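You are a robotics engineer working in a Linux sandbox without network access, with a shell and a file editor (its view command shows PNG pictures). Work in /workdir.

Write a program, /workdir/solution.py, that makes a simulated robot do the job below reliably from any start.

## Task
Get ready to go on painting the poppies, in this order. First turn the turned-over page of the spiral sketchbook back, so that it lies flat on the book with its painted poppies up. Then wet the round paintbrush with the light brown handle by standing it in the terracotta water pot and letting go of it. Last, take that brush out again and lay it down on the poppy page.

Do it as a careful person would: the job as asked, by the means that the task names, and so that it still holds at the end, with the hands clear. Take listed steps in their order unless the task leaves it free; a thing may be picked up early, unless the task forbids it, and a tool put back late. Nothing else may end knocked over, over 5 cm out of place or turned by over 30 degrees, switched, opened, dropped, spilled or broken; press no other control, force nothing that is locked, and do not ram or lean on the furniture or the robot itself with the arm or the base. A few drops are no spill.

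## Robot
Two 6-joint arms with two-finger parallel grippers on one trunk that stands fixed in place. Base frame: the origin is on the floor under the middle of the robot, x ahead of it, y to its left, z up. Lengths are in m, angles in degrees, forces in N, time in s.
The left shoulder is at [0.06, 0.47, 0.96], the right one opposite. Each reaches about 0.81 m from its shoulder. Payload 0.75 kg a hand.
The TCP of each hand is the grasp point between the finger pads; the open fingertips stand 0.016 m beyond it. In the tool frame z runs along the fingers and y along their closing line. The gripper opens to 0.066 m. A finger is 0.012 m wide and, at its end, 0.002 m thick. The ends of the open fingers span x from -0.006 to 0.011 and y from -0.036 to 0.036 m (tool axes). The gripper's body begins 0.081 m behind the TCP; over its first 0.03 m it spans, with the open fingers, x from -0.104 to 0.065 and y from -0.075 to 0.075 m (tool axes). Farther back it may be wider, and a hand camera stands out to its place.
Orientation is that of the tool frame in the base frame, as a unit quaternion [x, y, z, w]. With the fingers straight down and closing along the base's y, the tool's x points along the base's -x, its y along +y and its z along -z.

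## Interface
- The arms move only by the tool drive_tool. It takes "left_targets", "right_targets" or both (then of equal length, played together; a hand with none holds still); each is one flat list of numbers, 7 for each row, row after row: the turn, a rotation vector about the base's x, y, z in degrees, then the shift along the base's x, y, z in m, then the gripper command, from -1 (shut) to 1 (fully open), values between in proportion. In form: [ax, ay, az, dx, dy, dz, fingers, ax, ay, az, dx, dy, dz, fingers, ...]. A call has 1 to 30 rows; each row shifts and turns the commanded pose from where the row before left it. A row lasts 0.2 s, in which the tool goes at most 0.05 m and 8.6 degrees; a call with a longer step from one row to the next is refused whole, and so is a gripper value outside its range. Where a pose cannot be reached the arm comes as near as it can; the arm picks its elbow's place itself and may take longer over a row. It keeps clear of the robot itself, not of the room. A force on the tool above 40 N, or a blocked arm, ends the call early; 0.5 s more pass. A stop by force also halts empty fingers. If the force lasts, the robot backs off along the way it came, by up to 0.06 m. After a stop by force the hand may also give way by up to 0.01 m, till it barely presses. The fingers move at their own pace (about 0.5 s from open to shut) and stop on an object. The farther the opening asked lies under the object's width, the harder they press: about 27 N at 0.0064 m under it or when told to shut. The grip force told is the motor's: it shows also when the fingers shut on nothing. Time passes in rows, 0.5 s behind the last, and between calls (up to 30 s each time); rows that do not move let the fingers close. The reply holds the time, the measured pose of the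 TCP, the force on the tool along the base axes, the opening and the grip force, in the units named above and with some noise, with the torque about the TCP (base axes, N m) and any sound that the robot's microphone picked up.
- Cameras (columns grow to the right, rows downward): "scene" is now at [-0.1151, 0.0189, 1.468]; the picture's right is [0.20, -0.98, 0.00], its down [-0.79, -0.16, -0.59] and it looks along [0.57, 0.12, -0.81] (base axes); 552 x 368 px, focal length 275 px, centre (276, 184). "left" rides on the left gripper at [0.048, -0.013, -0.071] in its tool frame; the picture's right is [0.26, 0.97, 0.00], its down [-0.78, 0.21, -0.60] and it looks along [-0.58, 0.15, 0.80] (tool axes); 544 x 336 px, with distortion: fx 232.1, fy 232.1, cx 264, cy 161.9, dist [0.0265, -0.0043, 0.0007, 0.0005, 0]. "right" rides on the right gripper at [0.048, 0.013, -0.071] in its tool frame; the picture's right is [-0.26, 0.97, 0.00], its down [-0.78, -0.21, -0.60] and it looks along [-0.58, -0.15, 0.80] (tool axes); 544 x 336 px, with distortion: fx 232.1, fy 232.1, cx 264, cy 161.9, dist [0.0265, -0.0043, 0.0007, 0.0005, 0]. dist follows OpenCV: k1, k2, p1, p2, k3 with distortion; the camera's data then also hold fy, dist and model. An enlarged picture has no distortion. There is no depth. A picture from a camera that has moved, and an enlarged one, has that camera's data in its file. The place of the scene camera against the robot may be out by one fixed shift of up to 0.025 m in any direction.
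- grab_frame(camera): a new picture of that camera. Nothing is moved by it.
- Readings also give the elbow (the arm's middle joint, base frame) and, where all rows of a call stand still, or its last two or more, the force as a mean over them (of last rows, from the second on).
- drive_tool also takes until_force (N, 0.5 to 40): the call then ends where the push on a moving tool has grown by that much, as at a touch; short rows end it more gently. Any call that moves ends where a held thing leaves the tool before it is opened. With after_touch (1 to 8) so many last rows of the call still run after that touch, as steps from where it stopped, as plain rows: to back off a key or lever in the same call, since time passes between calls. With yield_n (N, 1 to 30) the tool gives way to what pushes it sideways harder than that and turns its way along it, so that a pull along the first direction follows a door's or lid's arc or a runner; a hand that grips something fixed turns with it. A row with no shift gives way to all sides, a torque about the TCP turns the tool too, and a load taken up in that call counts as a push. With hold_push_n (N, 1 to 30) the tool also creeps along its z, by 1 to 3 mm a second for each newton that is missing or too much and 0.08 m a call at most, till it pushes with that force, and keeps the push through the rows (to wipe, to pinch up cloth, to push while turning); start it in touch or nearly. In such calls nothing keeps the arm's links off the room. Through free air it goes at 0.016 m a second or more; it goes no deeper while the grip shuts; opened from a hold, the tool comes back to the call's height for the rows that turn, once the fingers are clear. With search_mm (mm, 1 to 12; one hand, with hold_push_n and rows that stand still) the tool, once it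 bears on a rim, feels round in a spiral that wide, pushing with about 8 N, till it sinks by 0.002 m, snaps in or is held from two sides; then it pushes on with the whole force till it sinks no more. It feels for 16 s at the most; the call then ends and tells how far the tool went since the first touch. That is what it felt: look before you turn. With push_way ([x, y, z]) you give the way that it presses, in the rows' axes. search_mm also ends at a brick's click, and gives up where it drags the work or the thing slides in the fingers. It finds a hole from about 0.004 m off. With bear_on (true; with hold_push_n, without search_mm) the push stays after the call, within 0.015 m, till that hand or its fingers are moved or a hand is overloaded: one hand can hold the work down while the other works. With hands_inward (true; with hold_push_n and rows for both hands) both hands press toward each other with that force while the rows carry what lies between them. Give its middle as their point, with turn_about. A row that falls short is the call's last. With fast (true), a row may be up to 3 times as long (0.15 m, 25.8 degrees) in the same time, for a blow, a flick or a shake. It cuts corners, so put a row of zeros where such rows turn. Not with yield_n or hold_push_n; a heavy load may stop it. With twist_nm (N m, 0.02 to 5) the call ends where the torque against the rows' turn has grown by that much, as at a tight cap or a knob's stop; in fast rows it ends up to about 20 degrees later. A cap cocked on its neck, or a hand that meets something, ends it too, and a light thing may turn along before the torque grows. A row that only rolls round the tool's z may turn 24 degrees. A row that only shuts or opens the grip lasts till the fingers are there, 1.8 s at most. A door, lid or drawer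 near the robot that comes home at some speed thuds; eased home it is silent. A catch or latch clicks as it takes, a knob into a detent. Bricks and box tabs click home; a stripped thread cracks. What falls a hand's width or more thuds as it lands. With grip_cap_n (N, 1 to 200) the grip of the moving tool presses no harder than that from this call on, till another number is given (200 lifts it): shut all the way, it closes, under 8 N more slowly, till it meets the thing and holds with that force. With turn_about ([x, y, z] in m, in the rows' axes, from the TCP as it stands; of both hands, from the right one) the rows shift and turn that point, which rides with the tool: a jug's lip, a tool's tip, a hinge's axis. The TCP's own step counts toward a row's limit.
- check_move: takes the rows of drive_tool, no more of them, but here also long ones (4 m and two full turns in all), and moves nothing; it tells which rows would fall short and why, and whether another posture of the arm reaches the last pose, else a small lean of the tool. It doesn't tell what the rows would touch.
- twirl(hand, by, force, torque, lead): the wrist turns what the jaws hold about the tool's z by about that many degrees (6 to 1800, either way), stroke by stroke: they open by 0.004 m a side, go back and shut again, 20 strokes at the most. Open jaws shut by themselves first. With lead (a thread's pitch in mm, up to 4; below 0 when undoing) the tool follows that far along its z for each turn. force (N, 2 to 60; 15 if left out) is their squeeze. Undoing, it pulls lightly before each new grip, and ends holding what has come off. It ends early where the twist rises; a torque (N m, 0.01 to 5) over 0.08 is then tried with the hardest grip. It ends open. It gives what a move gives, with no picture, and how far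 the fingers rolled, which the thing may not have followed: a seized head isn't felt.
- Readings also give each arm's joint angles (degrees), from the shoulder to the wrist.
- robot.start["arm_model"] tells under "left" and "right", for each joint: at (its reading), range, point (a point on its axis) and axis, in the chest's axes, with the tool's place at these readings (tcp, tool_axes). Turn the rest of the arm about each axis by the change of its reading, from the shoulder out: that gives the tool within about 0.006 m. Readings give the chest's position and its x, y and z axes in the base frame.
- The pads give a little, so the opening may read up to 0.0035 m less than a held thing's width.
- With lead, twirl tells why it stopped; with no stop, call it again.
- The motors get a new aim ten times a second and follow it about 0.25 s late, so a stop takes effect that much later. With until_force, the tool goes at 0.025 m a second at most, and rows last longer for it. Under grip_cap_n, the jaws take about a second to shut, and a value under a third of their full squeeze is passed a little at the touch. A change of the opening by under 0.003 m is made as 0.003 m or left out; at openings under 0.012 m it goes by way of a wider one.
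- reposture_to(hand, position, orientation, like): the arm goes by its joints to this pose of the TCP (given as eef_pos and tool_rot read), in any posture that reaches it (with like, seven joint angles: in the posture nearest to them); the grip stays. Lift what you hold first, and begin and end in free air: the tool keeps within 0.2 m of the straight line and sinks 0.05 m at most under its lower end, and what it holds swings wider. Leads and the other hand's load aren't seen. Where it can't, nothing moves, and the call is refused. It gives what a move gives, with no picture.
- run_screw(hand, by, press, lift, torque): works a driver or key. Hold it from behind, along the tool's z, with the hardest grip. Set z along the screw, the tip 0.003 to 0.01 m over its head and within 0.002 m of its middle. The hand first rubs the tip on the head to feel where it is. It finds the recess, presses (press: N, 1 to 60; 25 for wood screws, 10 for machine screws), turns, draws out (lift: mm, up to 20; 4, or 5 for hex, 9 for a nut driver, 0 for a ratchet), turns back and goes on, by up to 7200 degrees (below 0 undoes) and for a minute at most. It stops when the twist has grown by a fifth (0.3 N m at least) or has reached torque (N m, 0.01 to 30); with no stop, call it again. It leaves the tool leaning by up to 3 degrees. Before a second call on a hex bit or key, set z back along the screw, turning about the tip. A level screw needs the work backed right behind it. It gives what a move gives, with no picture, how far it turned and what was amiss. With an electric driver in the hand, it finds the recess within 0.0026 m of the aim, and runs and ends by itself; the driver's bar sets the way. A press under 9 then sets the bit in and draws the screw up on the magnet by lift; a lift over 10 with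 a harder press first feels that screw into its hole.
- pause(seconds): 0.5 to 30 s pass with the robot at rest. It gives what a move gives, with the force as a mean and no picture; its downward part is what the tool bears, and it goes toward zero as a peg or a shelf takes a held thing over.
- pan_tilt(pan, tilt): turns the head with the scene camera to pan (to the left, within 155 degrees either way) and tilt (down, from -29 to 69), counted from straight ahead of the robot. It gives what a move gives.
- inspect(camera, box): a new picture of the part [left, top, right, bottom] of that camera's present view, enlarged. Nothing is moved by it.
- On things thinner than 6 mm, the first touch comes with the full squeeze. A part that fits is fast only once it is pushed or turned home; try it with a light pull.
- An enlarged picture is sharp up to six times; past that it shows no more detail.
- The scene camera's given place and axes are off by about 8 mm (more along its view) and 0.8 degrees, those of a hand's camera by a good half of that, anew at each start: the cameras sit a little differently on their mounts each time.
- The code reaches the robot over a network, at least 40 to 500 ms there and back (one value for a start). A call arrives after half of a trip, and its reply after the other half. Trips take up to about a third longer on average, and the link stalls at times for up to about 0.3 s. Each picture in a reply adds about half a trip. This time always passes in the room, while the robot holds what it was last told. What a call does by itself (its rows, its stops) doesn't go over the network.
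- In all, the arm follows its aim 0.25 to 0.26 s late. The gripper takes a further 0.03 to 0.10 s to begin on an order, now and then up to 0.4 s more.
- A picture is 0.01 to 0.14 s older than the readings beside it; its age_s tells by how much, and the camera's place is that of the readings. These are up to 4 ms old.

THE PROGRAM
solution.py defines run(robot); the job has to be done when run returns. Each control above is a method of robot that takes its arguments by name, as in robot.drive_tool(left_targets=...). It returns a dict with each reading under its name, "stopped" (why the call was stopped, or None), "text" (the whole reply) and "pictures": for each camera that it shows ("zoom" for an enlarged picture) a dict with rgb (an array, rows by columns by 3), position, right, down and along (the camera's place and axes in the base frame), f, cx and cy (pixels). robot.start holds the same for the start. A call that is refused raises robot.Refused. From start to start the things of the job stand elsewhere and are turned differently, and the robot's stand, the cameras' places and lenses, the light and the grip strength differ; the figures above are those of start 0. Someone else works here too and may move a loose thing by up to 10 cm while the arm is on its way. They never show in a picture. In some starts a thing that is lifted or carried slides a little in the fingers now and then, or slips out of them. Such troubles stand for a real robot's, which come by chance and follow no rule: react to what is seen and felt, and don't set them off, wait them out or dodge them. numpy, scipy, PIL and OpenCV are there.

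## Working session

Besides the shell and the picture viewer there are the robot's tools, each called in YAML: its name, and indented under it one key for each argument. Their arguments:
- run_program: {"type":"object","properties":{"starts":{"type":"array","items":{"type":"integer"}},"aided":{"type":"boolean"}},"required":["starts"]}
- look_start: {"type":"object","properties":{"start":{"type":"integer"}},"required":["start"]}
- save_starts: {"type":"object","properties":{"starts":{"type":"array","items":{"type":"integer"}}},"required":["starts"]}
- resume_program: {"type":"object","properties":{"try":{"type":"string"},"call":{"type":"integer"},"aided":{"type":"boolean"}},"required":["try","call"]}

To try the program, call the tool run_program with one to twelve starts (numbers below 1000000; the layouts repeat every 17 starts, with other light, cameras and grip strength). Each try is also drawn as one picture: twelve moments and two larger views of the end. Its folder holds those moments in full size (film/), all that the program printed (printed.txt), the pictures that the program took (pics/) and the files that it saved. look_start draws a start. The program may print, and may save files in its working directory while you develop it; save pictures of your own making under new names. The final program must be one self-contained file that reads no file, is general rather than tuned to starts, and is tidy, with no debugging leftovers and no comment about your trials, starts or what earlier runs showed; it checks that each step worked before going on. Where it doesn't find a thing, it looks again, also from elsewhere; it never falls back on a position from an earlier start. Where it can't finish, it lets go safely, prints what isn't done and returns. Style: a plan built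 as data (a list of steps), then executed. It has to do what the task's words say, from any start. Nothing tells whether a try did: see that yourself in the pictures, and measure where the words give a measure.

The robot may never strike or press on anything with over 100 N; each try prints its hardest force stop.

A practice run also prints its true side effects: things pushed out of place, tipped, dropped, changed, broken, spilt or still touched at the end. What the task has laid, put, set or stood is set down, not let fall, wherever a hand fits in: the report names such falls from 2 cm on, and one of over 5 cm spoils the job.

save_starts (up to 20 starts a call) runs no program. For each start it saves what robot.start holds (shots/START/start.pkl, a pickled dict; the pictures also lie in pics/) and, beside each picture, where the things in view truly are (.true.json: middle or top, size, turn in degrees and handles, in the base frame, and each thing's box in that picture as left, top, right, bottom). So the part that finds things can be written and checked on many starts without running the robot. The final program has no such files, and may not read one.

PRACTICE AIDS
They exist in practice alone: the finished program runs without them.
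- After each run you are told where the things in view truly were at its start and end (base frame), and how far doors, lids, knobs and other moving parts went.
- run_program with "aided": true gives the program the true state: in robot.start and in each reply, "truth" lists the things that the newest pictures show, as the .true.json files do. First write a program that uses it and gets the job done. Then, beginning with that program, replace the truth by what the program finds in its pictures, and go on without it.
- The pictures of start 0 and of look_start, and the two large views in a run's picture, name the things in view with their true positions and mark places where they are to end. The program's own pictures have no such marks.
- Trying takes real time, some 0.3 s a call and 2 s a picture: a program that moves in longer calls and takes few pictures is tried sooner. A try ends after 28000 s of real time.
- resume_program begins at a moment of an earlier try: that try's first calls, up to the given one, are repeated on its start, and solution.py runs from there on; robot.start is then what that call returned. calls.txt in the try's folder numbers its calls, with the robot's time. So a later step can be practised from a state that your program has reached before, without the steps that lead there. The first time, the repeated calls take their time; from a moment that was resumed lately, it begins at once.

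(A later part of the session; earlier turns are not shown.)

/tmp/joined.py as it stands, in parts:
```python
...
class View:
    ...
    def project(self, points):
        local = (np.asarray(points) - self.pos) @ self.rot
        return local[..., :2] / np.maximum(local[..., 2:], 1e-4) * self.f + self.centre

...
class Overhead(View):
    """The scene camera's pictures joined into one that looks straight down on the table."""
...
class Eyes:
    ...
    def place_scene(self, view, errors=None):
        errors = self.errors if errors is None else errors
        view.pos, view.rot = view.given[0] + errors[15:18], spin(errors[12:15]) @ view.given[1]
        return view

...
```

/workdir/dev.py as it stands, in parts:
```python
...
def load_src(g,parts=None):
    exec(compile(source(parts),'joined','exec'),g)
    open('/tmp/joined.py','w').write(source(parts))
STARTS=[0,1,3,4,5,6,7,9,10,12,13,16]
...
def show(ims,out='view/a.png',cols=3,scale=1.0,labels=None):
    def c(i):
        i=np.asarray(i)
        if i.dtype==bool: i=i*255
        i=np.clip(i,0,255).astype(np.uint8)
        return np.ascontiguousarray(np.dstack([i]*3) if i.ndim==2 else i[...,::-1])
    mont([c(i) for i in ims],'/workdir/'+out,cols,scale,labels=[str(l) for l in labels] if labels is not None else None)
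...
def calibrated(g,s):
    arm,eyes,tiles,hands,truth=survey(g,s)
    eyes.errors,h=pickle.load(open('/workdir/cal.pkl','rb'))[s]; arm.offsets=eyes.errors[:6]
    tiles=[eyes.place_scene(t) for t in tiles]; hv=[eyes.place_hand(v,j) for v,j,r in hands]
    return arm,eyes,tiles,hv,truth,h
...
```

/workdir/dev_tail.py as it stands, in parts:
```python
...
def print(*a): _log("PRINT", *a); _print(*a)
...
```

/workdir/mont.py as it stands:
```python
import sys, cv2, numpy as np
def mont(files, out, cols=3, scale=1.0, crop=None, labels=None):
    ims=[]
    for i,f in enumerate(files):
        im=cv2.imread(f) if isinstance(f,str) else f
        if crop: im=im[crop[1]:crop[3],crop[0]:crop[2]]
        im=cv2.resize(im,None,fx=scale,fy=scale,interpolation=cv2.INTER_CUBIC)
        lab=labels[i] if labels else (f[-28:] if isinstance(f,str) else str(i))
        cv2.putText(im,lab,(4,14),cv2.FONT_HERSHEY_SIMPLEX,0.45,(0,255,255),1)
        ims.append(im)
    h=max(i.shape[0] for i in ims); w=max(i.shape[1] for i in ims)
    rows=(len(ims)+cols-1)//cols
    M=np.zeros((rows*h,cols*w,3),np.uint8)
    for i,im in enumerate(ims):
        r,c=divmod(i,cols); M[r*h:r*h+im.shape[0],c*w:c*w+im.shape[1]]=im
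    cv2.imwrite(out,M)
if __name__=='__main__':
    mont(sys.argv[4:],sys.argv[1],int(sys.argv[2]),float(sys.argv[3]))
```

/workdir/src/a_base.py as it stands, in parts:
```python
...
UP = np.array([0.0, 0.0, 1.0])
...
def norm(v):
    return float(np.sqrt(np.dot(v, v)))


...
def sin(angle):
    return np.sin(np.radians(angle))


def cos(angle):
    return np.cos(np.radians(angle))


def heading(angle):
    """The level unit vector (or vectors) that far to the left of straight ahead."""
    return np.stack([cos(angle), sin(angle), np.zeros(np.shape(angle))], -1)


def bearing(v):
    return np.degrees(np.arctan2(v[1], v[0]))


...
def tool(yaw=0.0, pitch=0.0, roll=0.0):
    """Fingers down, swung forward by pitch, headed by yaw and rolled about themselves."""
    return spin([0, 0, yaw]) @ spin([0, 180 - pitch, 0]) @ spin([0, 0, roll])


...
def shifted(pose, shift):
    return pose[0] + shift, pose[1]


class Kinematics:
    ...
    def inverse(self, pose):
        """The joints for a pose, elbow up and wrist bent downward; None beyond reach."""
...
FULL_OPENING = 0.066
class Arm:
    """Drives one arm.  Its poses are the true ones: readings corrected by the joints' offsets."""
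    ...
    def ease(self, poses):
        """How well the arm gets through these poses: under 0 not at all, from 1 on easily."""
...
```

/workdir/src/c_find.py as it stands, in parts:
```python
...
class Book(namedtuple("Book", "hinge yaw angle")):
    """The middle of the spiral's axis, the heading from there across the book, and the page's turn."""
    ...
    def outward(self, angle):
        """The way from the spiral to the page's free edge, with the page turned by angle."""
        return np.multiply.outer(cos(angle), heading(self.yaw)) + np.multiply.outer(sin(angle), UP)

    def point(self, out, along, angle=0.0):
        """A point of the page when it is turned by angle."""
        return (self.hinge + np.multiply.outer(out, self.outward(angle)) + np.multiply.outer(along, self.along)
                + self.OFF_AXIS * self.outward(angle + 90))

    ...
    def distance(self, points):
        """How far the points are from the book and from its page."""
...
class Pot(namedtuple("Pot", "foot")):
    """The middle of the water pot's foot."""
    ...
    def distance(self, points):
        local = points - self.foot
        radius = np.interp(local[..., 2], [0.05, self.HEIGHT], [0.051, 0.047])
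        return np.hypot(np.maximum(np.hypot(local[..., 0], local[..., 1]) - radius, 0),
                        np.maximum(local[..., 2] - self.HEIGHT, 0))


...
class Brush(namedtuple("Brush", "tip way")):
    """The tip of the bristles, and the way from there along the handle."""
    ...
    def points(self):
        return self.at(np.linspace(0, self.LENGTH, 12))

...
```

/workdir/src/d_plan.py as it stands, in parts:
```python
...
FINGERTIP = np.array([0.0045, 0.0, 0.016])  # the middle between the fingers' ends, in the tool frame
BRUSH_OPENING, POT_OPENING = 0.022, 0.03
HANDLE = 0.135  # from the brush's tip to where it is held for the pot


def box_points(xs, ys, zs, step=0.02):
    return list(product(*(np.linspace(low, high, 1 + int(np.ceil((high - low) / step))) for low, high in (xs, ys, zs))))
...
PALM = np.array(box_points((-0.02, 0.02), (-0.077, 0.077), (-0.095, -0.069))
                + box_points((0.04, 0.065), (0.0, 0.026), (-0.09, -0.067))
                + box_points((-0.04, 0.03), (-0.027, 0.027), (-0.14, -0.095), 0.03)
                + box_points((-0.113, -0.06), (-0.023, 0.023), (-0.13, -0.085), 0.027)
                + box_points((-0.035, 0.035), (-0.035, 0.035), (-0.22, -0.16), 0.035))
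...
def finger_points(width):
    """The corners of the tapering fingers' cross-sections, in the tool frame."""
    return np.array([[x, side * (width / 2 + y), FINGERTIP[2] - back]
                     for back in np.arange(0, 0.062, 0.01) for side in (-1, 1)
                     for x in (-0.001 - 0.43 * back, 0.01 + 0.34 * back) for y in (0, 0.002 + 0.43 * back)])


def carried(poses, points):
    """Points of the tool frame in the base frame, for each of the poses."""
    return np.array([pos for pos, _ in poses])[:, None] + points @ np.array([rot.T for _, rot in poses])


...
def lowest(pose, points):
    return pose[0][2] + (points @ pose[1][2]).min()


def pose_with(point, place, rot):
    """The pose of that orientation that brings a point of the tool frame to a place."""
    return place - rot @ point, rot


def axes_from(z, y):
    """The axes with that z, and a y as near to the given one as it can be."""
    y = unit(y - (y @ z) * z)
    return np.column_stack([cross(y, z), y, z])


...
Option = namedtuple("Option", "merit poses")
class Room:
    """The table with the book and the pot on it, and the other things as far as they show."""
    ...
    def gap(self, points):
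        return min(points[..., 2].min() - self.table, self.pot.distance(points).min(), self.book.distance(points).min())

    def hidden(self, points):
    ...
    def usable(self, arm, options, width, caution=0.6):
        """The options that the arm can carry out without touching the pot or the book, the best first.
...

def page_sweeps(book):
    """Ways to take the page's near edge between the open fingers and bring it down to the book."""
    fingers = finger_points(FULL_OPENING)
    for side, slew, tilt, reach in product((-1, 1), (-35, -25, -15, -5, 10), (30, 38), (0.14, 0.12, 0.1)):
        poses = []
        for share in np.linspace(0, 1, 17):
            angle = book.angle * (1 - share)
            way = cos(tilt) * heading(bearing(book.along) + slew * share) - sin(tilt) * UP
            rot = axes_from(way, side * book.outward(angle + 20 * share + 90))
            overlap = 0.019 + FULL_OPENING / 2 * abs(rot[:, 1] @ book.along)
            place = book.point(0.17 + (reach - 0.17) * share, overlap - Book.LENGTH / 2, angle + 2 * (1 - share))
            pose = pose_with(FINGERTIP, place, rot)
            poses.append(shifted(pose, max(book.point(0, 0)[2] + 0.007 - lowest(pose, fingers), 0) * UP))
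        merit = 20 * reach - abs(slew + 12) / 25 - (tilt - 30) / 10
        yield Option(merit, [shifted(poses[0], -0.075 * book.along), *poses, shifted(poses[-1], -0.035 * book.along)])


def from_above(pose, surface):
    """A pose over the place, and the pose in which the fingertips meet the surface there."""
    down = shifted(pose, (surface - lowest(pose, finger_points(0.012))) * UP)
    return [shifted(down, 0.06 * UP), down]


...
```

run_program:
  starts: [0]

```text
start 0: the program ran to its end; ended at 77 s after 59 calls; force stops 0; side effects: none; picture: runs/008_start0/film.png
truly, at the start (base frame, m): poppy page middle [0.387, 0.155, 0.811], turned to 152.0 degrees (shut 0.0, open 160.0); round paintbrush middle [0.552, -0.24, 0.753], turned -90.0 degrees; terracotta water pot middle [0.398, -0.291, 0.795], turned -100.0 degrees; sketchbook middle [0.484, -0.022, 0.761], turned -61.0 degrees; palette lid middle [0.416, 0.262, 0.754], turned -84.0 degrees; paint palette middle [0.417, 0.267, 0.765], turned -84.0 degrees
truly, at the end (base frame, m): poppy page middle [0.387, 0.155, 0.811], turned to 152.0 degrees (shut 0.0, open 160.0); round paintbrush middle [0.552, -0.24, 0.753], turned -90.0 degrees; terracotta water pot middle [0.398, -0.291, 0.795], turned -100.0 degrees; sketchbook middle [0.484, -0.022, 0.761], turned -61.0 degrees; palette lid middle [0.416, 0.262, 0.754], turned -84.0 degrees; paint palette middle [0.417, 0.267, 0.765], turned -84.0 degrees; pencil sketch middle [0.464, 0.541, 0.75], its own corners [[0.347, 0.68, 0.751], [0.372, 0.384, 0.75], [0.581, 0.402, 0.75], [0.556, 0.698, 0.75]], 100% lying open
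truly, parts that move: poppy page turns from 0 (shut) to 160 (open) degrees: 152 at the start, 152 to 152 on the way, 152 at the end; dryer switch slides from 0 (shut) to 12 (open) mm: -0 at the start, -0 to -0 on the way, -0 at the end; bamboo slats turns from 115 (shut) to 0 (open) degrees: 115.5 at the start, 115.5 to 115.5 on the way, 115.5 at the end; bamboo slats turns from 62 (shut) to 0 (open) degrees: 62.3 at the start, 62.3 to 62.3 on the way, 62.3 at the end; bamboo slats turns from 30 (shut) to 0 (open) degrees: 2.3 at the start, 2.3 to 2.3 on the way, 2.3 at the end; bamboo slats turns from 30 (shut) to 0 (open) degrees: 0 at the start, 0 to 0 on the way, 0 at the end; bamboo slats turns from 34 (shut) to 0 (open) degrees: 33.7 at the start, 33.7 to 33.7 on the way, 33.7 at the end; bamboo slats turns from 30 (shut) to 0 (open) degrees: -0 at the start, -0 to -0 on the way, -0 at the end
```

```bash
cd /workdir; tail -24 runs/008_start0/log.txt | cut -c1-1500
```

```text
  59.9 #38  find_lying [3] mid [ 553.4 -244.2  752.5] az -0.2 el 0.0 score 0.142 rivals [0.076, 0.075] 
  59.9 #38  fit_lying [4] mid [ 553.4 -244.3  752.5] az -0.2 el 0.0 score 0.142 
  74.6 #41  {'stopped': None, 'text': "right hand would fall short: row 2, 3, 4 (row 2: the arm would meet the robot's body; short by 0.027 m and 0.0 degrees; another posture of the arm reaches the last pose)", 'right hand would fall short': "row 2, 3, 4 (row 2: the arm would meet the robot's body; short by 0.027 m and 0.0 degrees; another posture of the arm reaches the last pose)"}
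  74.6 #41  [183.4  89.7 842.2] [[-0.16, 0.63, 0.76], [0.86, -0.28, 0.42], [0.48, 0.72, -0.5]]
  74.6 #41  [248.9 126.2 842.2] [[-0.16, 0.63, 0.76], [0.86, -0.28, 0.42], [0.48, 0.72, -0.5]]
  74.6 #41  [254.6 111.6 864.6] [[-0.06, 0.64, 0.76], [0.81, -0.41, 0.41], [0.58, 0.64, -0.5]]
  74.6 #42  back 0.0750 dz 0.0400 [183.4  89.7 882.2] palm low 0.8516 every row is in reach
  74.6 #43  back 0.0750 dz 0.0200 [183.4  89.7 862.2] palm low 0.8316 right hand would fall short: row 1 (row 1: the arm would meet the robot's body; short by 0.006 m and 0.0 degrees; no clear posture reaches the last pose from here; it does with the tool turned by [-3.0, 26.0, 14.0] degrees about the base axes)
  74.6 #44  back 0.0750 dz 0 [183.4  89.7 842.2] palm low 0.8116 right hand would fall short: row 1 (row 1: the arm would meet the robot's body; short by 0.026 m and 0.0 degrees; no clear posture reaches the last pose from here)
  74.6 #45  back 0.0600 dz 0.0400 [196.5  97.  882.2] palm low 0.8516 every row is in reach
  74.6 #46  back 0.0600 dz 0.0200 [196.5  97.  862.2] palm low 0.8316 right hand would fall short: row 1 (row 1: the arm would meet the robot's body; short by 0.005 m and 0.0 degrees; no clear posture reaches the last pose from here; it does with the tool turned by [-3.0, 26.0, 14.0] degrees about the base axes)
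  74.6 #47  back 0.0600 dz 0 [196.5  97.  842.2] palm low 0.8116 right hand would fall short: row 1 (row 1: the arm would meet the robot's body; short by 0.027 m and 0.0 degrees; no clear posture reaches the last pose from here)
  74.6 #48  back 0.0450 dz 0.0400 [209.6 104.3 882.2] palm low 0.8516 every row is in reach
  74.6 #49  back 0.0450 dz 0.0200 [209.6 104.3 862.2] palm low 0.8316 right hand would fall short: row 1 (row 1: the arm would meet the robot's body; short by 0.005 m and 0.0 degrees; no clear posture reaches the last pose from here; it does with the tool turned by [-2.0, 13.0, 7.0] degrees about the base axes)
  74.6 #50  back 0.0450 dz 0 [209.6 104.3 842.2] palm low 0.8116 right hand would fall short: row 1 (row 1: the arm would meet the robot's body; short by 0.026 m and 0.0 degrees; no clear posture reaches the last pose from here)
  74.6 #51  back 0.0300 dz 0.0400 [222.7 111.6 882.2] palm low 0.8516 every row is in reach
  74.6 #52  back 0.0300 dz 0.0200 [222.7 111.6 862.2] palm low 0.8316 right hand would fall short: row 1 (row 1: the arm would meet the robot's body; short by 0.006 m and 0.0 degrees; no clear posture reaches the last pose from here; it does with the tool turned by [-2.0, 13.0, 7.0] degrees about the base axes)
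  74.6 #53  back 0.0300 dz 0 [222.7 111.6 842.2] palm low 0.8116 right hand would fall short: row 1 (row 1: the arm would meet the robot's body; short by 0.028 m and 0.0 degrees; no clear posture reaches the last pose from here)
  74.6 #54  back 0.0150 dz 0.0400 [235.8 118.9 882.2] palm low 0.8516 every row is in reach
  74.6 #55  back 0.0150 dz 0.0200 [235.8 118.9 862.2] palm low 0.8316 right hand would fall short: row 1 (row 1: the arm would meet the robot's body; short by 0.005 m and 0.0 degrees; no clear posture reaches the last pose from here; it does with the tool turned by [-2.0, 13.0, 7.0] degrees about the base axes)
  74.6 #56  back 0.0150 dz 0 [235.8 118.9 842.2] palm low 0.8116 right hand would fall short: row 1 (row 1: the arm would meet the robot's body; short by 0.029 m and 0.0 degrees; no clear posture reaches the last pose from here; it does with the tool turned by [-3.0, 26.0, 14.0] degrees about the base axes)
  74.6 #57  back 0 dz 0.0400 [248.9 126.2 882.2] palm low 0.8516 every row is in reach
  74.6 #58  back 0 dz 0.0200 [248.9 126.2 862.2] palm low 0.8316 every row is in reach
  74.6 #59  back 0 dz 0 [248.9 126.2 842.2] palm low 0.8116 right hand would fall short: row 1 (row 1: the arm would meet the robot's body; short by 0.029 m and 0.0 degrees; no clear posture reaches the last pose from here; it does with the tool turned by [-2.0, 13.0, 7.0] degrees about the base axes)
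```

```bash
cd /workdir; cat > t12.py <<'EOF'
from dev import *
load_src(globals())
arm,eyes,tiles,hv,truth,h=calibrated(globals(),0)
w=eyes.place_scene(eyes.wide)
im=w.rgb.copy(); im=np.clip(im.astype(float)**0.6*9.2,0,255).astype(np.uint8)
im=cv2.resize(im,None,fx=2,fy=2,interpolation=cv2.INTER_CUBIC)
for x in (0.12,0.16,0.2,0.24):
    for y in np.arange(-0.6,0.61,0.1):
        p=(w.project(np.array([x,y,0.833]))+0.5)*2
        cv2.circle(im,(int(p[0]),int(p[1])),2,(0,255,0) if x!=0.2 else (255,0,0),-1)
show([im],cols=1)
print(arm.kin.points, arm.kin.limits)
EOF
python3 t12.py
```

```text
[[ 0.06   -0.4698  0.9118]
 [ 0.06   -0.4698  0.9599]
 [ 0.0946 -0.4298  1.2611]
 [ 0.2229 -0.2816  1.3007]
 [ 0.287  -0.2074  1.3205]
 [ 0.2862 -0.208   1.2158]] [[-175.  175.]
 [-104.   70.]
 [   2.  178.]
 [-175.  175.]
 [-105.  126.]
 [-175.  175.]]
```

View /workdir/view/a.png

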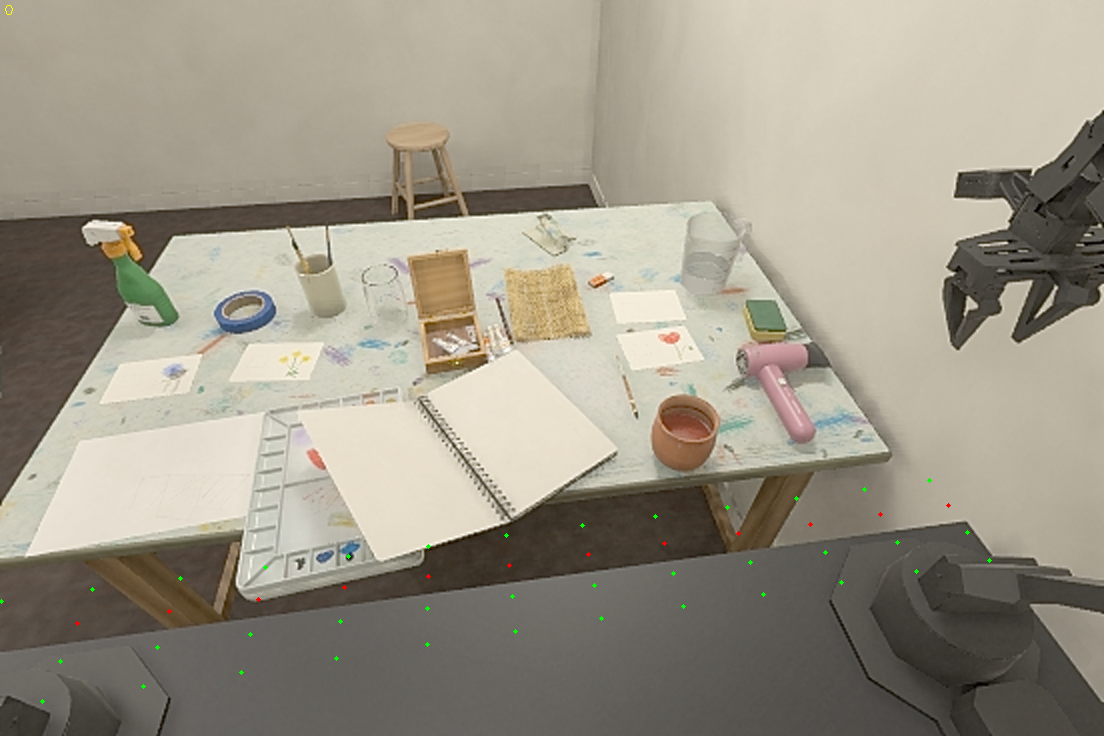

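```bash
cd /workdir; cat t10.py; cat t11.py | head -40
```

```text
from dev import *
load_src(globals())
np.set_printoptions(precision=1,suppress=True,linewidth=200)
arm,eyes,tiles,hv,truth,h=calibrated(globals(),0); arm.offsets*=0
def dense(w,side):
    return np.array([[x,side*(w/2+y),0.016-b] for b in np.arange(0,0.062,0.002) for x in np.linspace(-0.001-0.43*b,0.01+0.34*b,6) for y in (0,0.002+0.43*b)])
DA,DC=dense(0.066,1),dense(0.066,-1)
def ang(B,P):
    d=P-B.hinge; a=d@B.along; u=d@heading(B.yaw); z=d[:,2]; rho=np.hypot(u,z)
    ok=(np.abs(a)<0.1485)&(rho<0.217)
    return np.degrees(np.arctan2(z,u)-np.arcsin(0.004/rho))[ok]
def sweep(book,last,tilt0,tilt,reach,ylo,ov=0.018):
    poses=[]
    for share in np.linspace(0,1,13):
        angle=book.angle*(1-share)
        way=heading(bearing(book.along)+last*share)
        t=tilt0+(tilt-tilt0)*share
        rot=axes_from(cos(t)*way-sin(t)*UP,-book.outward(book.angle+(ylo-book.angle)*share+90))
        overlap=ov+0.033*abs(rot[:,1]@book.along)
        pose=pose_with(FINGERTIP,book.point(0.17+(reach-0.17)*share,overlap-Book.LENGTH/2,angle),rot)
        low=carried([pose],finger_points(0.066))[0][:,2].min()
        poses.append(shifted(pose,max(0,book.hinge[2]+0.0035+0.008-low)*UP))
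    return poses
offs=[(dx,dy) for dx in (0,.05,.1) for dy in (0,-.05)]
res=[]
for par in product((10,0,-10,-20,-30),(30,40),(20,25,30,35,40),(0.11,0.14,0.17),(-20,0,20,40)):
    e=[];c=[]
    for dx,dy in [(0,0),(0.1,0),(0,-.05),(0.1,-.05)]:
        B=Book(np.array([0.436+dx,0.066+dy,0.761]),-61,152)
        P=sweep(B,*par); P.append(shifted(P[-1],-0.035*B.along))
        e.append(arm.ease(P))
        if e[-1]<0.3: break
        H=carried(P,PALM); d=H-np.array([0.396+dx,-0.29+dy,0.75]); 
        c.append((np.hypot(np.maximum(np.hypot(d[...,0],d[...,1])-0.051,0),np.maximum(d[...,2]-0.089,0)).min(),H[...,2].min()-0.75))
    if min(e)<0.3: continue
    gaps=[]
    for pose in P[:-1]:
        pose=shifted(pose,0.006*B.along)
        lo=ang(B,carried([pose],DA)[0]).max(); gaps.append(ang(B,carried([pose],DC)[0]).min()-lo)
    res.append((min(e),np.min(c,0),par,min(gaps),gaps[0],lo))
res.sort(key=lambda r:-r[3])
for r in [r for r in res if r[1][0]>0.02 and r[1][1]>0.015][:40]: print(r[2],r[1]*100,'ease %.2f gap %.1f first %.1f end %.1f'%(r[0],r[3],r[4],r[5]))
from dev import *
load_src(globals())
np.set_printoptions(precision=0,suppress=True,linewidth=200)
AREA=((0.2,1.15),(-0.75,0.45))
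ims=[]; rooms={}
def draw(im,O,pose,col):
    for p in carried([pose],PALM)[0]:
        if p[2]<O.height+0.11: cv2.circle(im,tuple(O.project(p*[1,1,0]+O.height*UP).astype(int).tolist()),1,col,-1)
for s in STARTS:
    arm,eyes,tiles,hv,truth,h=calibrated(globals(),s)
    O=Overhead(tiles,AREA,h); B=find_book(O); P=find_pot(O); b=find_lying(O,h+0.0035)[0][0]
    t=time.time(); room=Room(O,B._replace(angle=0.0),P); rooms[s]=(O,B,P,b)
    pg=room.usable(arm,page_sweeps(B),FULL_OPENING); t1=time.time()
    direct=room.usable(arm,handle_grasps(b),BRUSH_OPENING)
    r=restings(arm,room,b); t2=time.time()
    hold=hold_at(HANDLE,20,1,0.005)
    d=room.usable(arm,dips(P,hold,O.pos),0.03); t3=time.time()
    st=hold.in_base(d[0].poses[-1]); g=room.usable(arm,standing_grasps(st,P),0.03); t4=time.time()
    mids=[(-20*np.hypot(o-0.11,a),B.point(o,a)) for o in (0.11,0.125) for a in (0,-0.025,-0.05)]
    l=room.usable(arm,layings(hold,mids,h+Book.TOP),BRUSH_OPENING); t5=time.time()
    ik=lambda p:arm.kin.inverse(p)
    print(s,'page',len(pg),'%.1f'%pg[0].merit if pg else None,'direct',len(direct),'rest %.1f'%r.merit,ik(r.poses[1]),ik(r.poses[3]),'dip %.1f az %.0f'%(d[0].merit,bearing(st.way)),ik(d[0].poses[0]),ik(d[0].poses[-1]),'out %.1f'%g[0].merit,'lay %.1f'%l[0].merit,ik(l[0].poses[-1]),'t',np.diff([t,t1,t2,t3,t4,t5]))
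    im=np.clip(O.rgb,0,255).astype(np.uint8).copy(); im[room.others>0]=im[room.others>0]*0.6+[0,0,80]
    spot=b.in_tool(r.poses[1]).in_base(r.poses[3]); g2=room.usable(arm,handle_grasps(spot),BRUSH_OPENING)[0]
    for br,col in ((spot,(0,255,0)),(hold.in_base(l[0].poses[-1]),(255,0,0))):
        p=O.project(br.at(np.array([0,0.164]))).astype(int); cv2.line(im,tuple(p[0].tolist()),tuple(p[1].tolist()),col,2); cv2.circle(im,tuple(p[0].tolist()),4,(0,0,0),-1)
    draw(im,O,r.poses[1],(255,255,0)); draw(im,O,r.poses[3],(0,255,255)); draw(im,O,g2.poses[1],(0,255,0))
    cv2.circle(im,tuple(O.project(P.foot).astype(int).tolist()),int(0.05/CELL),(255,255,255),1)
    ims.append(im[170:,230:])
pickle.dump({s:(dict(O.__dict__),tuple(B),tuple(P),tuple(b)) for s,(O,B,P,b) in rooms.items()},open('rooms.pkl','wb'))
show(ims,cols=4,scale=0.82,labels=STARTS)
```

```bash
cd /workdir; cat > t13.py <<'EOF'
from dev import *
load_src(globals())
np.set_printoptions(precision=1,suppress=True,linewidth=200)
arm,eyes,tiles,hv,truth,h=calibrated(globals(),0); arm.offsets*=0
def dense(w,side):
    return np.array([[x,side*(w/2+y),0.016-b] for b in np.arange(0,0.062,0.002) for x in np.linspace(-0.001-0.43*b,0.01+0.34*b,6) for y in (0,0.002+0.43*b)])
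DA,DC=dense(0.066,1),dense(0.066,-1)
def ang(B,P):
    d=P-B.hinge; a=d@B.along; u=d@heading(B.yaw); z=d[:,2]; rho=np.hypot(u,z)
    ok=(np.abs(a)<0.1485)&(rho<0.217)
    return np.degrees(np.arctan2(z,u)-np.arcsin(0.004/rho))[ok]
def plate(P): return np.hypot(np.maximum(P[...,0]-0.175,0),np.maximum(P[...,2]-0.833,0)).min()
def sweep(book,side,out0,tilt0,lead,slew0,slew,tilt,reach,ov=0.019):
    poses=[]; fingers=finger_points(0.066)
    for share in np.linspace(0,1,17):
        angle=book.angle*(1-share); early=max(1-share/0.3,0)
        t=tilt+(tilt0-tilt)*early
        way=cos(t)*heading(bearing(book.along)+slew0+(slew-slew0)*share)-sin(t)*UP
        rot=axes_from(way,side*book.outward(angle+20*share-lead*early+90))
        overlap=ov+0.033*abs(rot[:,1]@book.along)
        pose=pose_with(FINGERTIP,book.point(out0+(reach-out0)*share,overlap-Book.LENGTH/2,angle+2*(1-share)),rot)
        poses.append(shifted(pose,max(book.point(0,0)[2]+0.007-lowest(pose,fingers),0)*UP))
    return [shifted(poses[0],-0.07*poses[0][1][:,2])]+poses
res=[]
for par in product((-1,),(0.17,0.185),(30,38,46,54),(0,15,30,45),(0,15,30),(-15,),(30,),(0.12,)):
    e=[];c=[]
    for dx,dy in [(0,0),(0.1,0),(0,-.05),(0.1,-.05)]:
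        B=Book(np.array([0.436+dx,0.066+dy,0.761]),-61,152)
        P=sweep(B,*par); e.append(arm.ease(P)); c.append(plate(carried(P,PALM)))
    gaps=[]
    for pose in P[1:]:
        pose=shifted(pose,0.005*B.along)
        lo=ang(B,carried([pose],DA)[0]).max(); hi=ang(B,carried([pose],DC)[0]).min(); gaps.append((lo,hi))
    g=np.array(gaps)
    res.append((min(e),min(c),par,np.diff(g).min(),g[0]-152))
res.sort(key=lambda r:-r[3])
for r in [r for r in res if r[1]>0.012 and r[0]>0.1][:40]: print(r[2],'plate %.0f ease %.2f gap %.1f'%(r[1]*1000,r[0],r[3]),r[4])
EOF
python3 t13.py
```

```text
(-1, 0.185, 46, 0, 0, -15, 30, 0.12) plate 14 ease 0.16 gap 8.1 [-6.   2.1]
(-1, 0.185, 54, 30, 0, -15, 30, 0.12) plate 18 ease 0.45 gap 7.0 [-4.4  2.6]
(-1, 0.185, 54, 45, 0, -15, 30, 0.12) plate 17 ease 0.56 gap 6.9 [-3.5  3.4]
(-1, 0.185, 54, 15, 0, -15, 30, 0.12) plate 20 ease 0.31 gap 6.7 [-5.2  1.4]
(-1, 0.17, 54, 15, 0, -15, 30, 0.12) plate 15 ease 0.62 gap 3.7 [-6.  -2.2]
(-1, 0.185, 54, 45, 15, -15, 30, 0.12) plate 18 ease 0.63 gap 3.5 [-2.1  1.4]
(-1, 0.185, 54, 30, 15, -15, 30, 0.12) plate 17 ease 0.63 gap 2.8 [-3.2 -0.4]
(-1, 0.185, 54, 15, 15, -15, 30, 0.12) plate 18 ease 0.18 gap 2.1 [-4.2 -2.1]
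```

```bash
cd /workdir; cat > t14.py <<'EOF'
exec(open('t13.py').read().split("res=[]")[0])
res=[]
for side,out0,tilt,lead,slew in product((-1,1),(0.09,0.11,0.13,0.15,0.17,0.185,0.2),(10,20,30,38,46,54),(-30,-15,0,15,30,45),(-15,0,15,30,45)):
    e=[];c=[]
    for dx,dy in [(0,0),(0,-.05),(0.1,0)]:
        book=Book(np.array([0.436+dx,0.066+dy,0.761]),-61,152)
        way=cos(tilt)*heading(bearing(book.along)+slew)-sin(tilt)*UP
        rot=axes_from(way,side*book.outward(152-lead+90))
        low=FINGERTIP+np.array([0,0.033,0])*(-1 if rot[2,1]>0 else 1)
        pose=pose_with(low,book.point(out0,0.019-Book.LENGTH/2,152),rot)
        if dx==0 and dy==0:
            for dn in np.arange(0.0,0.06,0.002):
                p=shifted(pose,dn*book.outward(242)+0.005*book.along)
                lo=ang(book,carried([p],DA)[0]); hi=ang(book,carried([p],DC)[0])
                if side>0: lo,hi=hi,lo
                if len(lo) and lo.max()>152 and False: pass
                a,b=sorted([ang(book,carried([p],DA)[0]),ang(book,carried([p],DC)[0])],key=lambda v:v.mean() if len(v) else 0)
                up=(152-a.max() if len(a) else 20); dw=(b.min()-152 if len(b) else -99)
                if dw>up: break
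            play=np.radians(up+dw)*out0*1000
        pose=shifted(pose,dn*book.outward(242))
        P=[shifted(pose,-0.07*rot[:,2]),pose]
        e.append(arm.ease(P)); c.append(plate(carried(P,PALM)))
        if e[-1]<0.1 or c[-1]<0.012: break
    else:
        res.append(((side,out0,tilt,lead,slew),min(e),min(c)*1000,play,lowest(pose,finger_points(0.066)),lowest(pose,PALM),arm.kin.inverse(pose)))
res.sort(key=lambda r:-min(r[3]/30,r[2]/25,r[1]/0.5))
for r in res[:40]: print(r[0],'ease %.2f plate %.0f play %.0f fing %.3f palm %.3f'%r[1:6],r[6].round())
EOF
python3 t14.py
```

```text
(1, 0.2, 46, 0, 15) ease 0.80 plate 16 play 20 fing 0.814 palm 0.849 [ 71.  57.  49. -31.  38.  -4.]
(1, 0.2, 46, 15, 0) ease 0.46 plate 14 play 26 fing 0.814 palm 0.847 [ 74.  60.  43. -40.  50.  27.]
(1, 0.2, 54, 30, 0) ease 0.24 plate 24 play 14 fing 0.818 palm 0.857 [ 72.  63.  35. -28.  58.  33.]
(1, 0.2, 46, 15, 15) ease 0.99 plate 15 play 14 fing 0.814 palm 0.844 [ 70.  55.  54. -33.  35.  17.]
(-1, 0.13, 30, 15, 45) ease 0.35 plate 12 play 11 fing 0.780 palm 0.764 [ 56.  50.  81. 121.  18.   9.]
(-1, 0.11, 30, 15, 45) ease 0.51 plate 13 play 11 fing 0.771 palm 0.754 [ 54.  50.  83. 124.  21.   5.]
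(-1, 0.09, 30, 15, 45) ease 0.67 plate 16 play 11 fing 0.762 palm 0.745 [ 52.  51.  85. 125.  23.   3.]
(1, 0.2, 46, -15, 15) ease 0.59 plate 15 play 11 fing 0.817 palm 0.848 [ 72.  59.  44. -30.  41. -27.]
(1, 0.2, 46, 0, 0) ease 0.18 plate 15 play 30 fing 0.814 palm 0.848 [ 74.  63.  36. -38.  53.   8.]
(1, 0.2, 46, 0, 30) ease 0.38 plate 18 play 7 fing 0.816 palm 0.851 [ 67.  55.  53. -12.  29. -31.]
(1, 0.2, 54, 0, 15) ease 0.17 plate 29 play 6 fing 0.815 palm 0.862 [ 70.  63.  33. -19.  52. -10.]
(1, 0.15, 46, 45, 30) ease 0.14 plate 17 play 6 fing 0.824 palm 0.850 [ 68.  46.  72. -18.  20.  33.]
(1, 0.2, 54, 45, 0) ease 0.42 plate 21 play 6 fing 0.818 palm 0.854 [ 72.  61.  39. -29.  56.  44.]
(1, 0.185, 54, 15, 0) ease 0.19 plate 13 play 4 fing 0.804 palm 0.846 [ 71.  63.  36. -28.  56.  21.]
(1, 0.15, 54, 45, 15) ease 1.00 plate 27 play 3 fing 0.825 palm 0.860 [ 71.  53.  55. -23.  42.  41.]
(1, 0.2, 54, 15, 15) ease 0.53 plate 22 play -0 fing 0.814 palm 0.854 [ 69.  60.  41. -20.  48.  11.]
(1, 0.17, 54, -15, 15) ease 0.40 plate 12 play -0 fing 0.801 palm 0.845 [ 69.  61.  40. -19.  47. -34.]
(1, 0.185, 54, 0, 15) ease 0.41 plate 19 play -2 fing 0.804 palm 0.851 [ 69.  61.  40. -20.  47.  -9.]
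(1, 0.15, 54, 45, 30) ease 0.75 plate 32 play -4 fing 0.824 palm 0.865 [67. 49. 60. -9. 35. 28.]
(-1, 0.11, 30, -15, 45) ease 0.37 plate 17 play -8 fing 0.764 palm 0.768 [ 57.  51.  82. 127.  18. -35.]
(1, 0.2, 54, 0, 30) ease 0.32 plate 28 play -8 fing 0.813 palm 0.858 [ 67.  62.  37.  -6.  46. -28.]
(1, 0.2, 46, 15, 30) ease 0.23 plate 22 play -10 fing 0.812 palm 0.839 [ 67.  54.  56. -12.  26.  -8.]
(1, 0.185, 54, 0, 30) ease 0.58 plate 21 play -11 fing 0.806 palm 0.851 [ 66.  59.  43.  -6.  42. -29.]
(1, 0.2, 54, 30, 15) ease 0.73 plate 18 play -11 fing 0.814 palm 0.851 [ 69.  58.  46. -21.  45.  27.]
(1, 0.15, 54, 45, 45) ease 0.49 plate 37 play -12 fing 0.821 palm 0.870 [64. 49. 60. 10. 35. 12.]
(1, 0.185, 54, 15, 15) ease 0.66 plate 16 play -15 fing 0.802 palm 0.842 [ 69.  58.  46. -21.  44.  12.]
(1, 0.13, 54, 0, 30) ease 0.27 plate 14 play -16 fing 0.778 palm 0.824 [ 62.  54.  59.  -3.  31. -34.]
(1, 0.17, 54, 0, 30) ease 0.70 plate 13 play -16 fing 0.797 palm 0.842 [ 65.  58.  48.  -6.  39. -30.]
(-1, 0.11, 30, -30, 45) ease 0.22 plate 13 play -16 fing 0.763 palm 0.769 [ 58.  51.  82. 129.  18. -50.]
(-1, 0.09, 30, 30, 45) ease 0.77 plate 18 play -16 fing 0.765 palm 0.724 [ 51.  51.  86. 127.  25.  24.]
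(1, 0.17, 54, 15, 15) ease 0.85 plate 16 play -17 fing 0.795 palm 0.835 [ 67.  57.  51. -21.  40.  12.]
(1, 0.2, 54, 15, 30) ease 0.69 plate 29 play -19 fing 0.814 palm 0.852 [66. 58. 45. -6. 41. -4.]
(1, 0.17, 54, -30, 45) ease 0.28 plate 16 play -21 fing 0.788 palm 0.832 [  65.   62.   40.    7.   42. -105.]
(1, 0.11, 54, -15, 30) ease 0.20 plate 13 play -24 fing 0.768 palm 0.812 [ 62.  54.  60.  -4.  30. -63.]
(1, 0.17, 54, -15, 30) ease 0.48 plate 12 play -24 fing 0.796 palm 0.840 [ 66.  60.  42.  -6.  42. -57.]
(1, 0.185, 54, -15, 30) ease 0.21 plate 17 play -24 fing 0.803 palm 0.847 [ 67.  63.  36.  -7.  46. -57.]
(-1, 0.2, 54, 0, 45) ease 0.23 plate 26 play -25 fing 0.813 palm 0.846 [ 63.  63.  36.   9.  46. 128.]
(-1, 0.185, 54, 0, 45) ease 0.48 plate 23 play -25 fing 0.806 palm 0.839 [ 62.  60.  42.  10.  43. 126.]
(1, 0.15, 54, 0, 45) ease 0.43 plate 24 play -25 fing 0.789 palm 0.834 [ 60.  57.  50.  13.  38. -58.]
(1, 0.185, 54, 0, 45) ease 0.33 plate 25 play -25 fing 0.806 palm 0.850 [ 63.  62.  38.   9.  45. -52.]<string>:11: RuntimeWarning: invalid value encountered in arcsin
```

```bash
cd /workdir; cat > t14.py <<'EOF'
exec(open('t13.py').read().split("res=[]")[0])
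def sheet(B,P):
    axes=np.column_stack([B.outward(B.angle),B.along,B.outward(B.angle+90)]); l=(P-B.point(0,0,B.angle))@axes
    return l, np.linalg.norm(l-np.clip(l,[0,-.1485,0],[.217,.1485,0]),axis=-1)
res=[]
books=[Book(np.array([0.436+dx,0.066+dy,0.761]),-61,152) for dx,dy in [(0,0),(0,-.05),(0.1,0)]]
for side,out0,tilt,lead,slew in product((-1,1),(0.13,0.15,0.17,0.185,0.2),(20,28,36,44,52),(0,20,40,60,80,100),(-15,0,15,30,45)):
    book=books[0]
    way=cos(tilt)*heading(bearing(book.along)+slew)-sin(tilt)*UP
    rot=axes_from(way,side*book.outward(152-lead+90))
    A,C=(DA,DC) if side>0 else (DC,DA)   # A: lower
    tip=A[np.argmax(A@rot.T@book.along)]
    best=None
    for dn in np.arange(0.01,0.06,0.003):
        pose=pose_with(tip,book.point(out0,0.02-Book.LENGTH/2,152)+dn*book.outward(242),rot)
        la,da=sheet(book,carried([pose],A)[0]); lc,dc=sheet(book,carried([pose],C)[0])
        inside=lambda l:(np.abs(l[:,1])<0.1485)&(l[:,0]<0.217)
        if (la[inside(la),2]<0).any(): continue
        under=(lc[inside(lc),2]>0).any()
        if under: continue
        m=min(da.min(),dc.min()); pg=plate(carried([pose],PALM)); k=min(m/0.012,pg/0.025)
        if best is None or k>best[0]: best=(k,m,pg,pose)
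    if not best or best[0]<0.55: continue
    k,m,pg,pose=best
    e=min(arm.ease([shifted(p,b.hinge-book.hinge) for p in (shifted(pose,-0.06*rot[:,2]),pose)]) for b in books)
    if e>0.2: res.append((k,(side,out0,tilt,lead,slew),e,pg*1000,m*1000,lowest(pose,finger_points(0.066)),lowest(pose,PALM),arm.kin.inverse(pose)))
res.sort(key=lambda r:-r[0])
for r in res[:30]: print(r[1],'ease %.2f plate %.0f sheet %.0f fing %.3f palm %.3f'%r[2:7],r[7].round())
EOF
python3 t14.py
```

```text
(1, 0.2, 44, 0, 0) ease 0.56 plate 16 sheet 9 fing 0.818 palm 0.849 [ 84.  54.  55. -48.  52.  26.]
(-1, 0.2, 44, 0, 0) ease 0.43 plate 14 sheet 7 fing 0.821 palm 0.847 [  84.   52.   59.  -50.   50. -152.]
(1, 0.185, 52, 0, 0) ease 0.22 plate 14 sheet 7 fing 0.804 palm 0.847 [ 81.  55.  52. -37.  54.  21.]
```

```bash
cd /workdir; python3 - <<'EOF'
import re
p='src/d_plan.py'; s=open(p).read()
s=s.replace('''HANDLE = 0.135  # from the brush's tip to where it is held for the pot
''','''HANDLE = 0.135  # from the brush's tip to where it is held for the pot
RAISED = 115.0  # the page's turn at which the right hand takes it over from the left
PLATE_FRONT, PLATE_TOP = 0.18, 0.84  # of the plate on which the robot's arms stand
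''')
s=s.replace('''        return min(points[..., 2].min() - self.table, self.pot.distance(points).min(), self.book.distance(points).min())
''','''        plate = np.maximum(points[..., 0] - PLATE_FRONT, points[..., 2] - PLATE_TOP)
        return min(gaps.min() for gaps in (points[..., 2] - self.table, plate,
                                           self.pot.distance(points), self.book.distance(points)))
''')
old=s[s.index('def page_sweeps'):s.index('def from_above')]
new='''def page_lifts(book):
    """Ways to put the shut fingers under the page's free edge and to raise it."""
    for along, slew in product((0, 0.03, 0.06, -0.03), (0, -15, 15)):
        rot = tool(book.yaw + slew, 60)
        under, *arc = (pose_with(FINGERTIP, book.point(0.18, along, angle) + below * book.outward(angle + 90), rot)
                       for angle, below in zip(np.linspace(book.angle, RAISED, 6), (0.04, 0.025, 0.015, 0.01, 0.005, 0.005)))
        yield Option(-abs(slew) / 30 - 10 * abs(along), [shifted(under, -0.07 * rot[:, 2]), under, *arc])


def page_sweeps(book):
    """Ways to take the raised page's near edge between the open fingers and bring it down to the book."""
    fingers = finger_points(FULL_OPENING)
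    for slew, tilt, reach in product((-35, -25, -15, -5, 10), (30, 38), (0.14, 0.12, 0.1)):
        poses = []
        for share in np.linspace(0, 1, 13):
            angle = book.angle * (1 - share)
            way = cos(tilt) * heading(bearing(book.along) + slew * share) - sin(tilt) * UP
            rot = axes_from(way, -book.outward(angle + 20 * share + 90))
            overlap = 0.021 + FULL_OPENING / 2 * abs(rot[:, 1] @ book.along)
            place = book.point(0.165 + (reach - 0.165) * share, overlap - Book.LENGTH / 2, angle)
            pose = pose_with(FINGERTIP, place, rot)
            poses.append(shifted(pose, max(book.point(0, 0)[2] + 0.007 - lowest(pose, fingers), 0) * UP))
        merit = 20 * reach - abs(slew + 12) / 25 - (tilt - 30) / 10
        yield Option(merit, [shifted(poses[0], -0.07 * poses[0][1][:, 2]), *poses, shifted(poses[-1], -0.037 * book.along)])


'''
s=s.replace(old,new); open(p,'w').write(s)
EOF
cat > t15.py <<'EOF'
from dev import *
load_src(globals())
np.set_printoptions(precision=0,suppress=True,linewidth=200)
AREA=((0.2,1.15),(-0.75,0.45))
R=pickle.load(open('rooms.pkl','rb'))
def getroom(s):
    d,B,P,b=R[s]; O=Overhead.__new__(Overhead); O.__dict__.update(d); return O,Book(*B),Pot(*P),Brush(*b)
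if __name__=='__main__':
  for s in STARTS:
    arm,eyes,tiles,hv,truth,h=calibrated(globals(),s); left=Arm(arm.robot,'left')
    O,B,P,b=getroom(s); room=Room(O,B,P)
    l=room.usable(left,page_lifts(B),0.0,caution=0)
    room.book=B._replace(angle=RAISED)
    r=room.usable(arm,page_sweeps(room.book),FULL_OPENING,caution=0)
    print(s,len(l),'%.1f'%l[0].merit,left.kin.inverse(l[0].poses[0]),left.kin.inverse(l[0].poses[-1]),'low %.3f'%lowest(l[0].poses[1],PALM),len(r),'%.1f'%r[0].merit,arm.kin.inverse(r[0].poses[0]),arm.kin.inverse(r[0].poses[-2]),'gap %.3f'%room.gap(carried(r[0].poses[:3],PALM)))
EOF
python3 t15.py
```

```text
0 6 2.2 [   0.   16.  141.   90.   57. -153.] [  24.   14.  120.   90.   43. -123.] low 0.798 17 5.3 [ 88.  22. 102. -78.  49. -91.] [  63.   34.  119. -114.   45.   38.] gap 0.015
1 9 2.7 [   5.   16.  142.  109.   50. -156.] [  26.   16.  116.  102.   31. -123.] low 0.797 28 5.7 [ 81.  23. 101. -80.  45. -93.] [  56.   37.  113. -116.   42.   35.] gap 0.027
3 11 3.0 [   8.   18.  137.  110.   48. -153.] [  27.   20.  110.   98.   30. -119.] low 0.798 24 5.7 [ 74.  25.  98. -81.  39. -96.] [  50.   40.  105. -119.   36.   31.] gap 0.037
4 10 2.8 [   9.   13.  145.  114.   48. -157.] [  29.   15.  117.  105.   28. -124.] low 0.803 27 5.7 [ 79.  23. 100. -80.  42. -94.] [  54.   37.  111. -118.   39.   34.] gap 0.037
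5 9 2.5 [  16.   15.  142.  121.   45. -157.] [  32.   18.  112.  105.   25. -121.] low 0.801 23 5.7 [ 79.  16. 112. -86.  42. -87.] [  51.   33.  121. -128.   41.   43.] gap 0.032
6 9 2.8 [  16.   18.  136.  118.   44. -154.] [  32.   22.  106.   99.   26. -115.] low 0.797 22 5.7 [ 73.  18. 108. -87.  37. -90.] [  46.   37.  112. -129.   37.   39.] gap 0.037
7 6 2.4 [  14.   13.  145.  104.   52. -155.] [  34.   14.  118.   97.   35. -122.] low 0.803 16 5.5 [ 87.  15. 113. -81.  48. -86.] [  59.   31.  127. -122.   46.   45.] gap 0.019
9 9 2.7 [   5.   12.  144.  110.   49. -155.] [  26.   14.  118.  102.   30. -123.] low 0.807 27 5.7 [ 81.  22. 101. -79.  43. -95.] [  56.   36.  112. -117.   40.   34.] gap 0.034
10 10 3.0 [   6.   15.  142.  111.   49. -154.] [  26.   16.  115.  100.   30. -121.] low 0.802 23 5.7 [ 76.  25.  97. -79.  40. -98.] [  52.   39.  105. -117.   36.   30.] gap 0.037
12 7 2.5 [  11.   16.  140.  101.   52. -153.] [  31.   17.  114.   93.   37. -120.] low 0.800 23 5.7 [ 82.  16. 112. -85.  43. -87.] [  54.   33.  121. -126.   42.   43.] gap 0.029
13 8 2.5 [   2.   16.  139.   91.   56. -152.] [  24.   16.  117.   90.   42. -121.] low 0.800 28 5.7 [ 82.  23. 100. -80.  44. -93.] [  57.   37.  112. -117.   40.   34.] gap 0.028
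16 9 2.6 [  15.   16.  141.  119.   46. -157.] [  32.   19.  111.  104.   26. -121.] low 0.797 23 5.7 [ 80.  16. 112. -85.  42. -87.] [  52.   34.  120. -127.   42.   43.] gap 0.031
```

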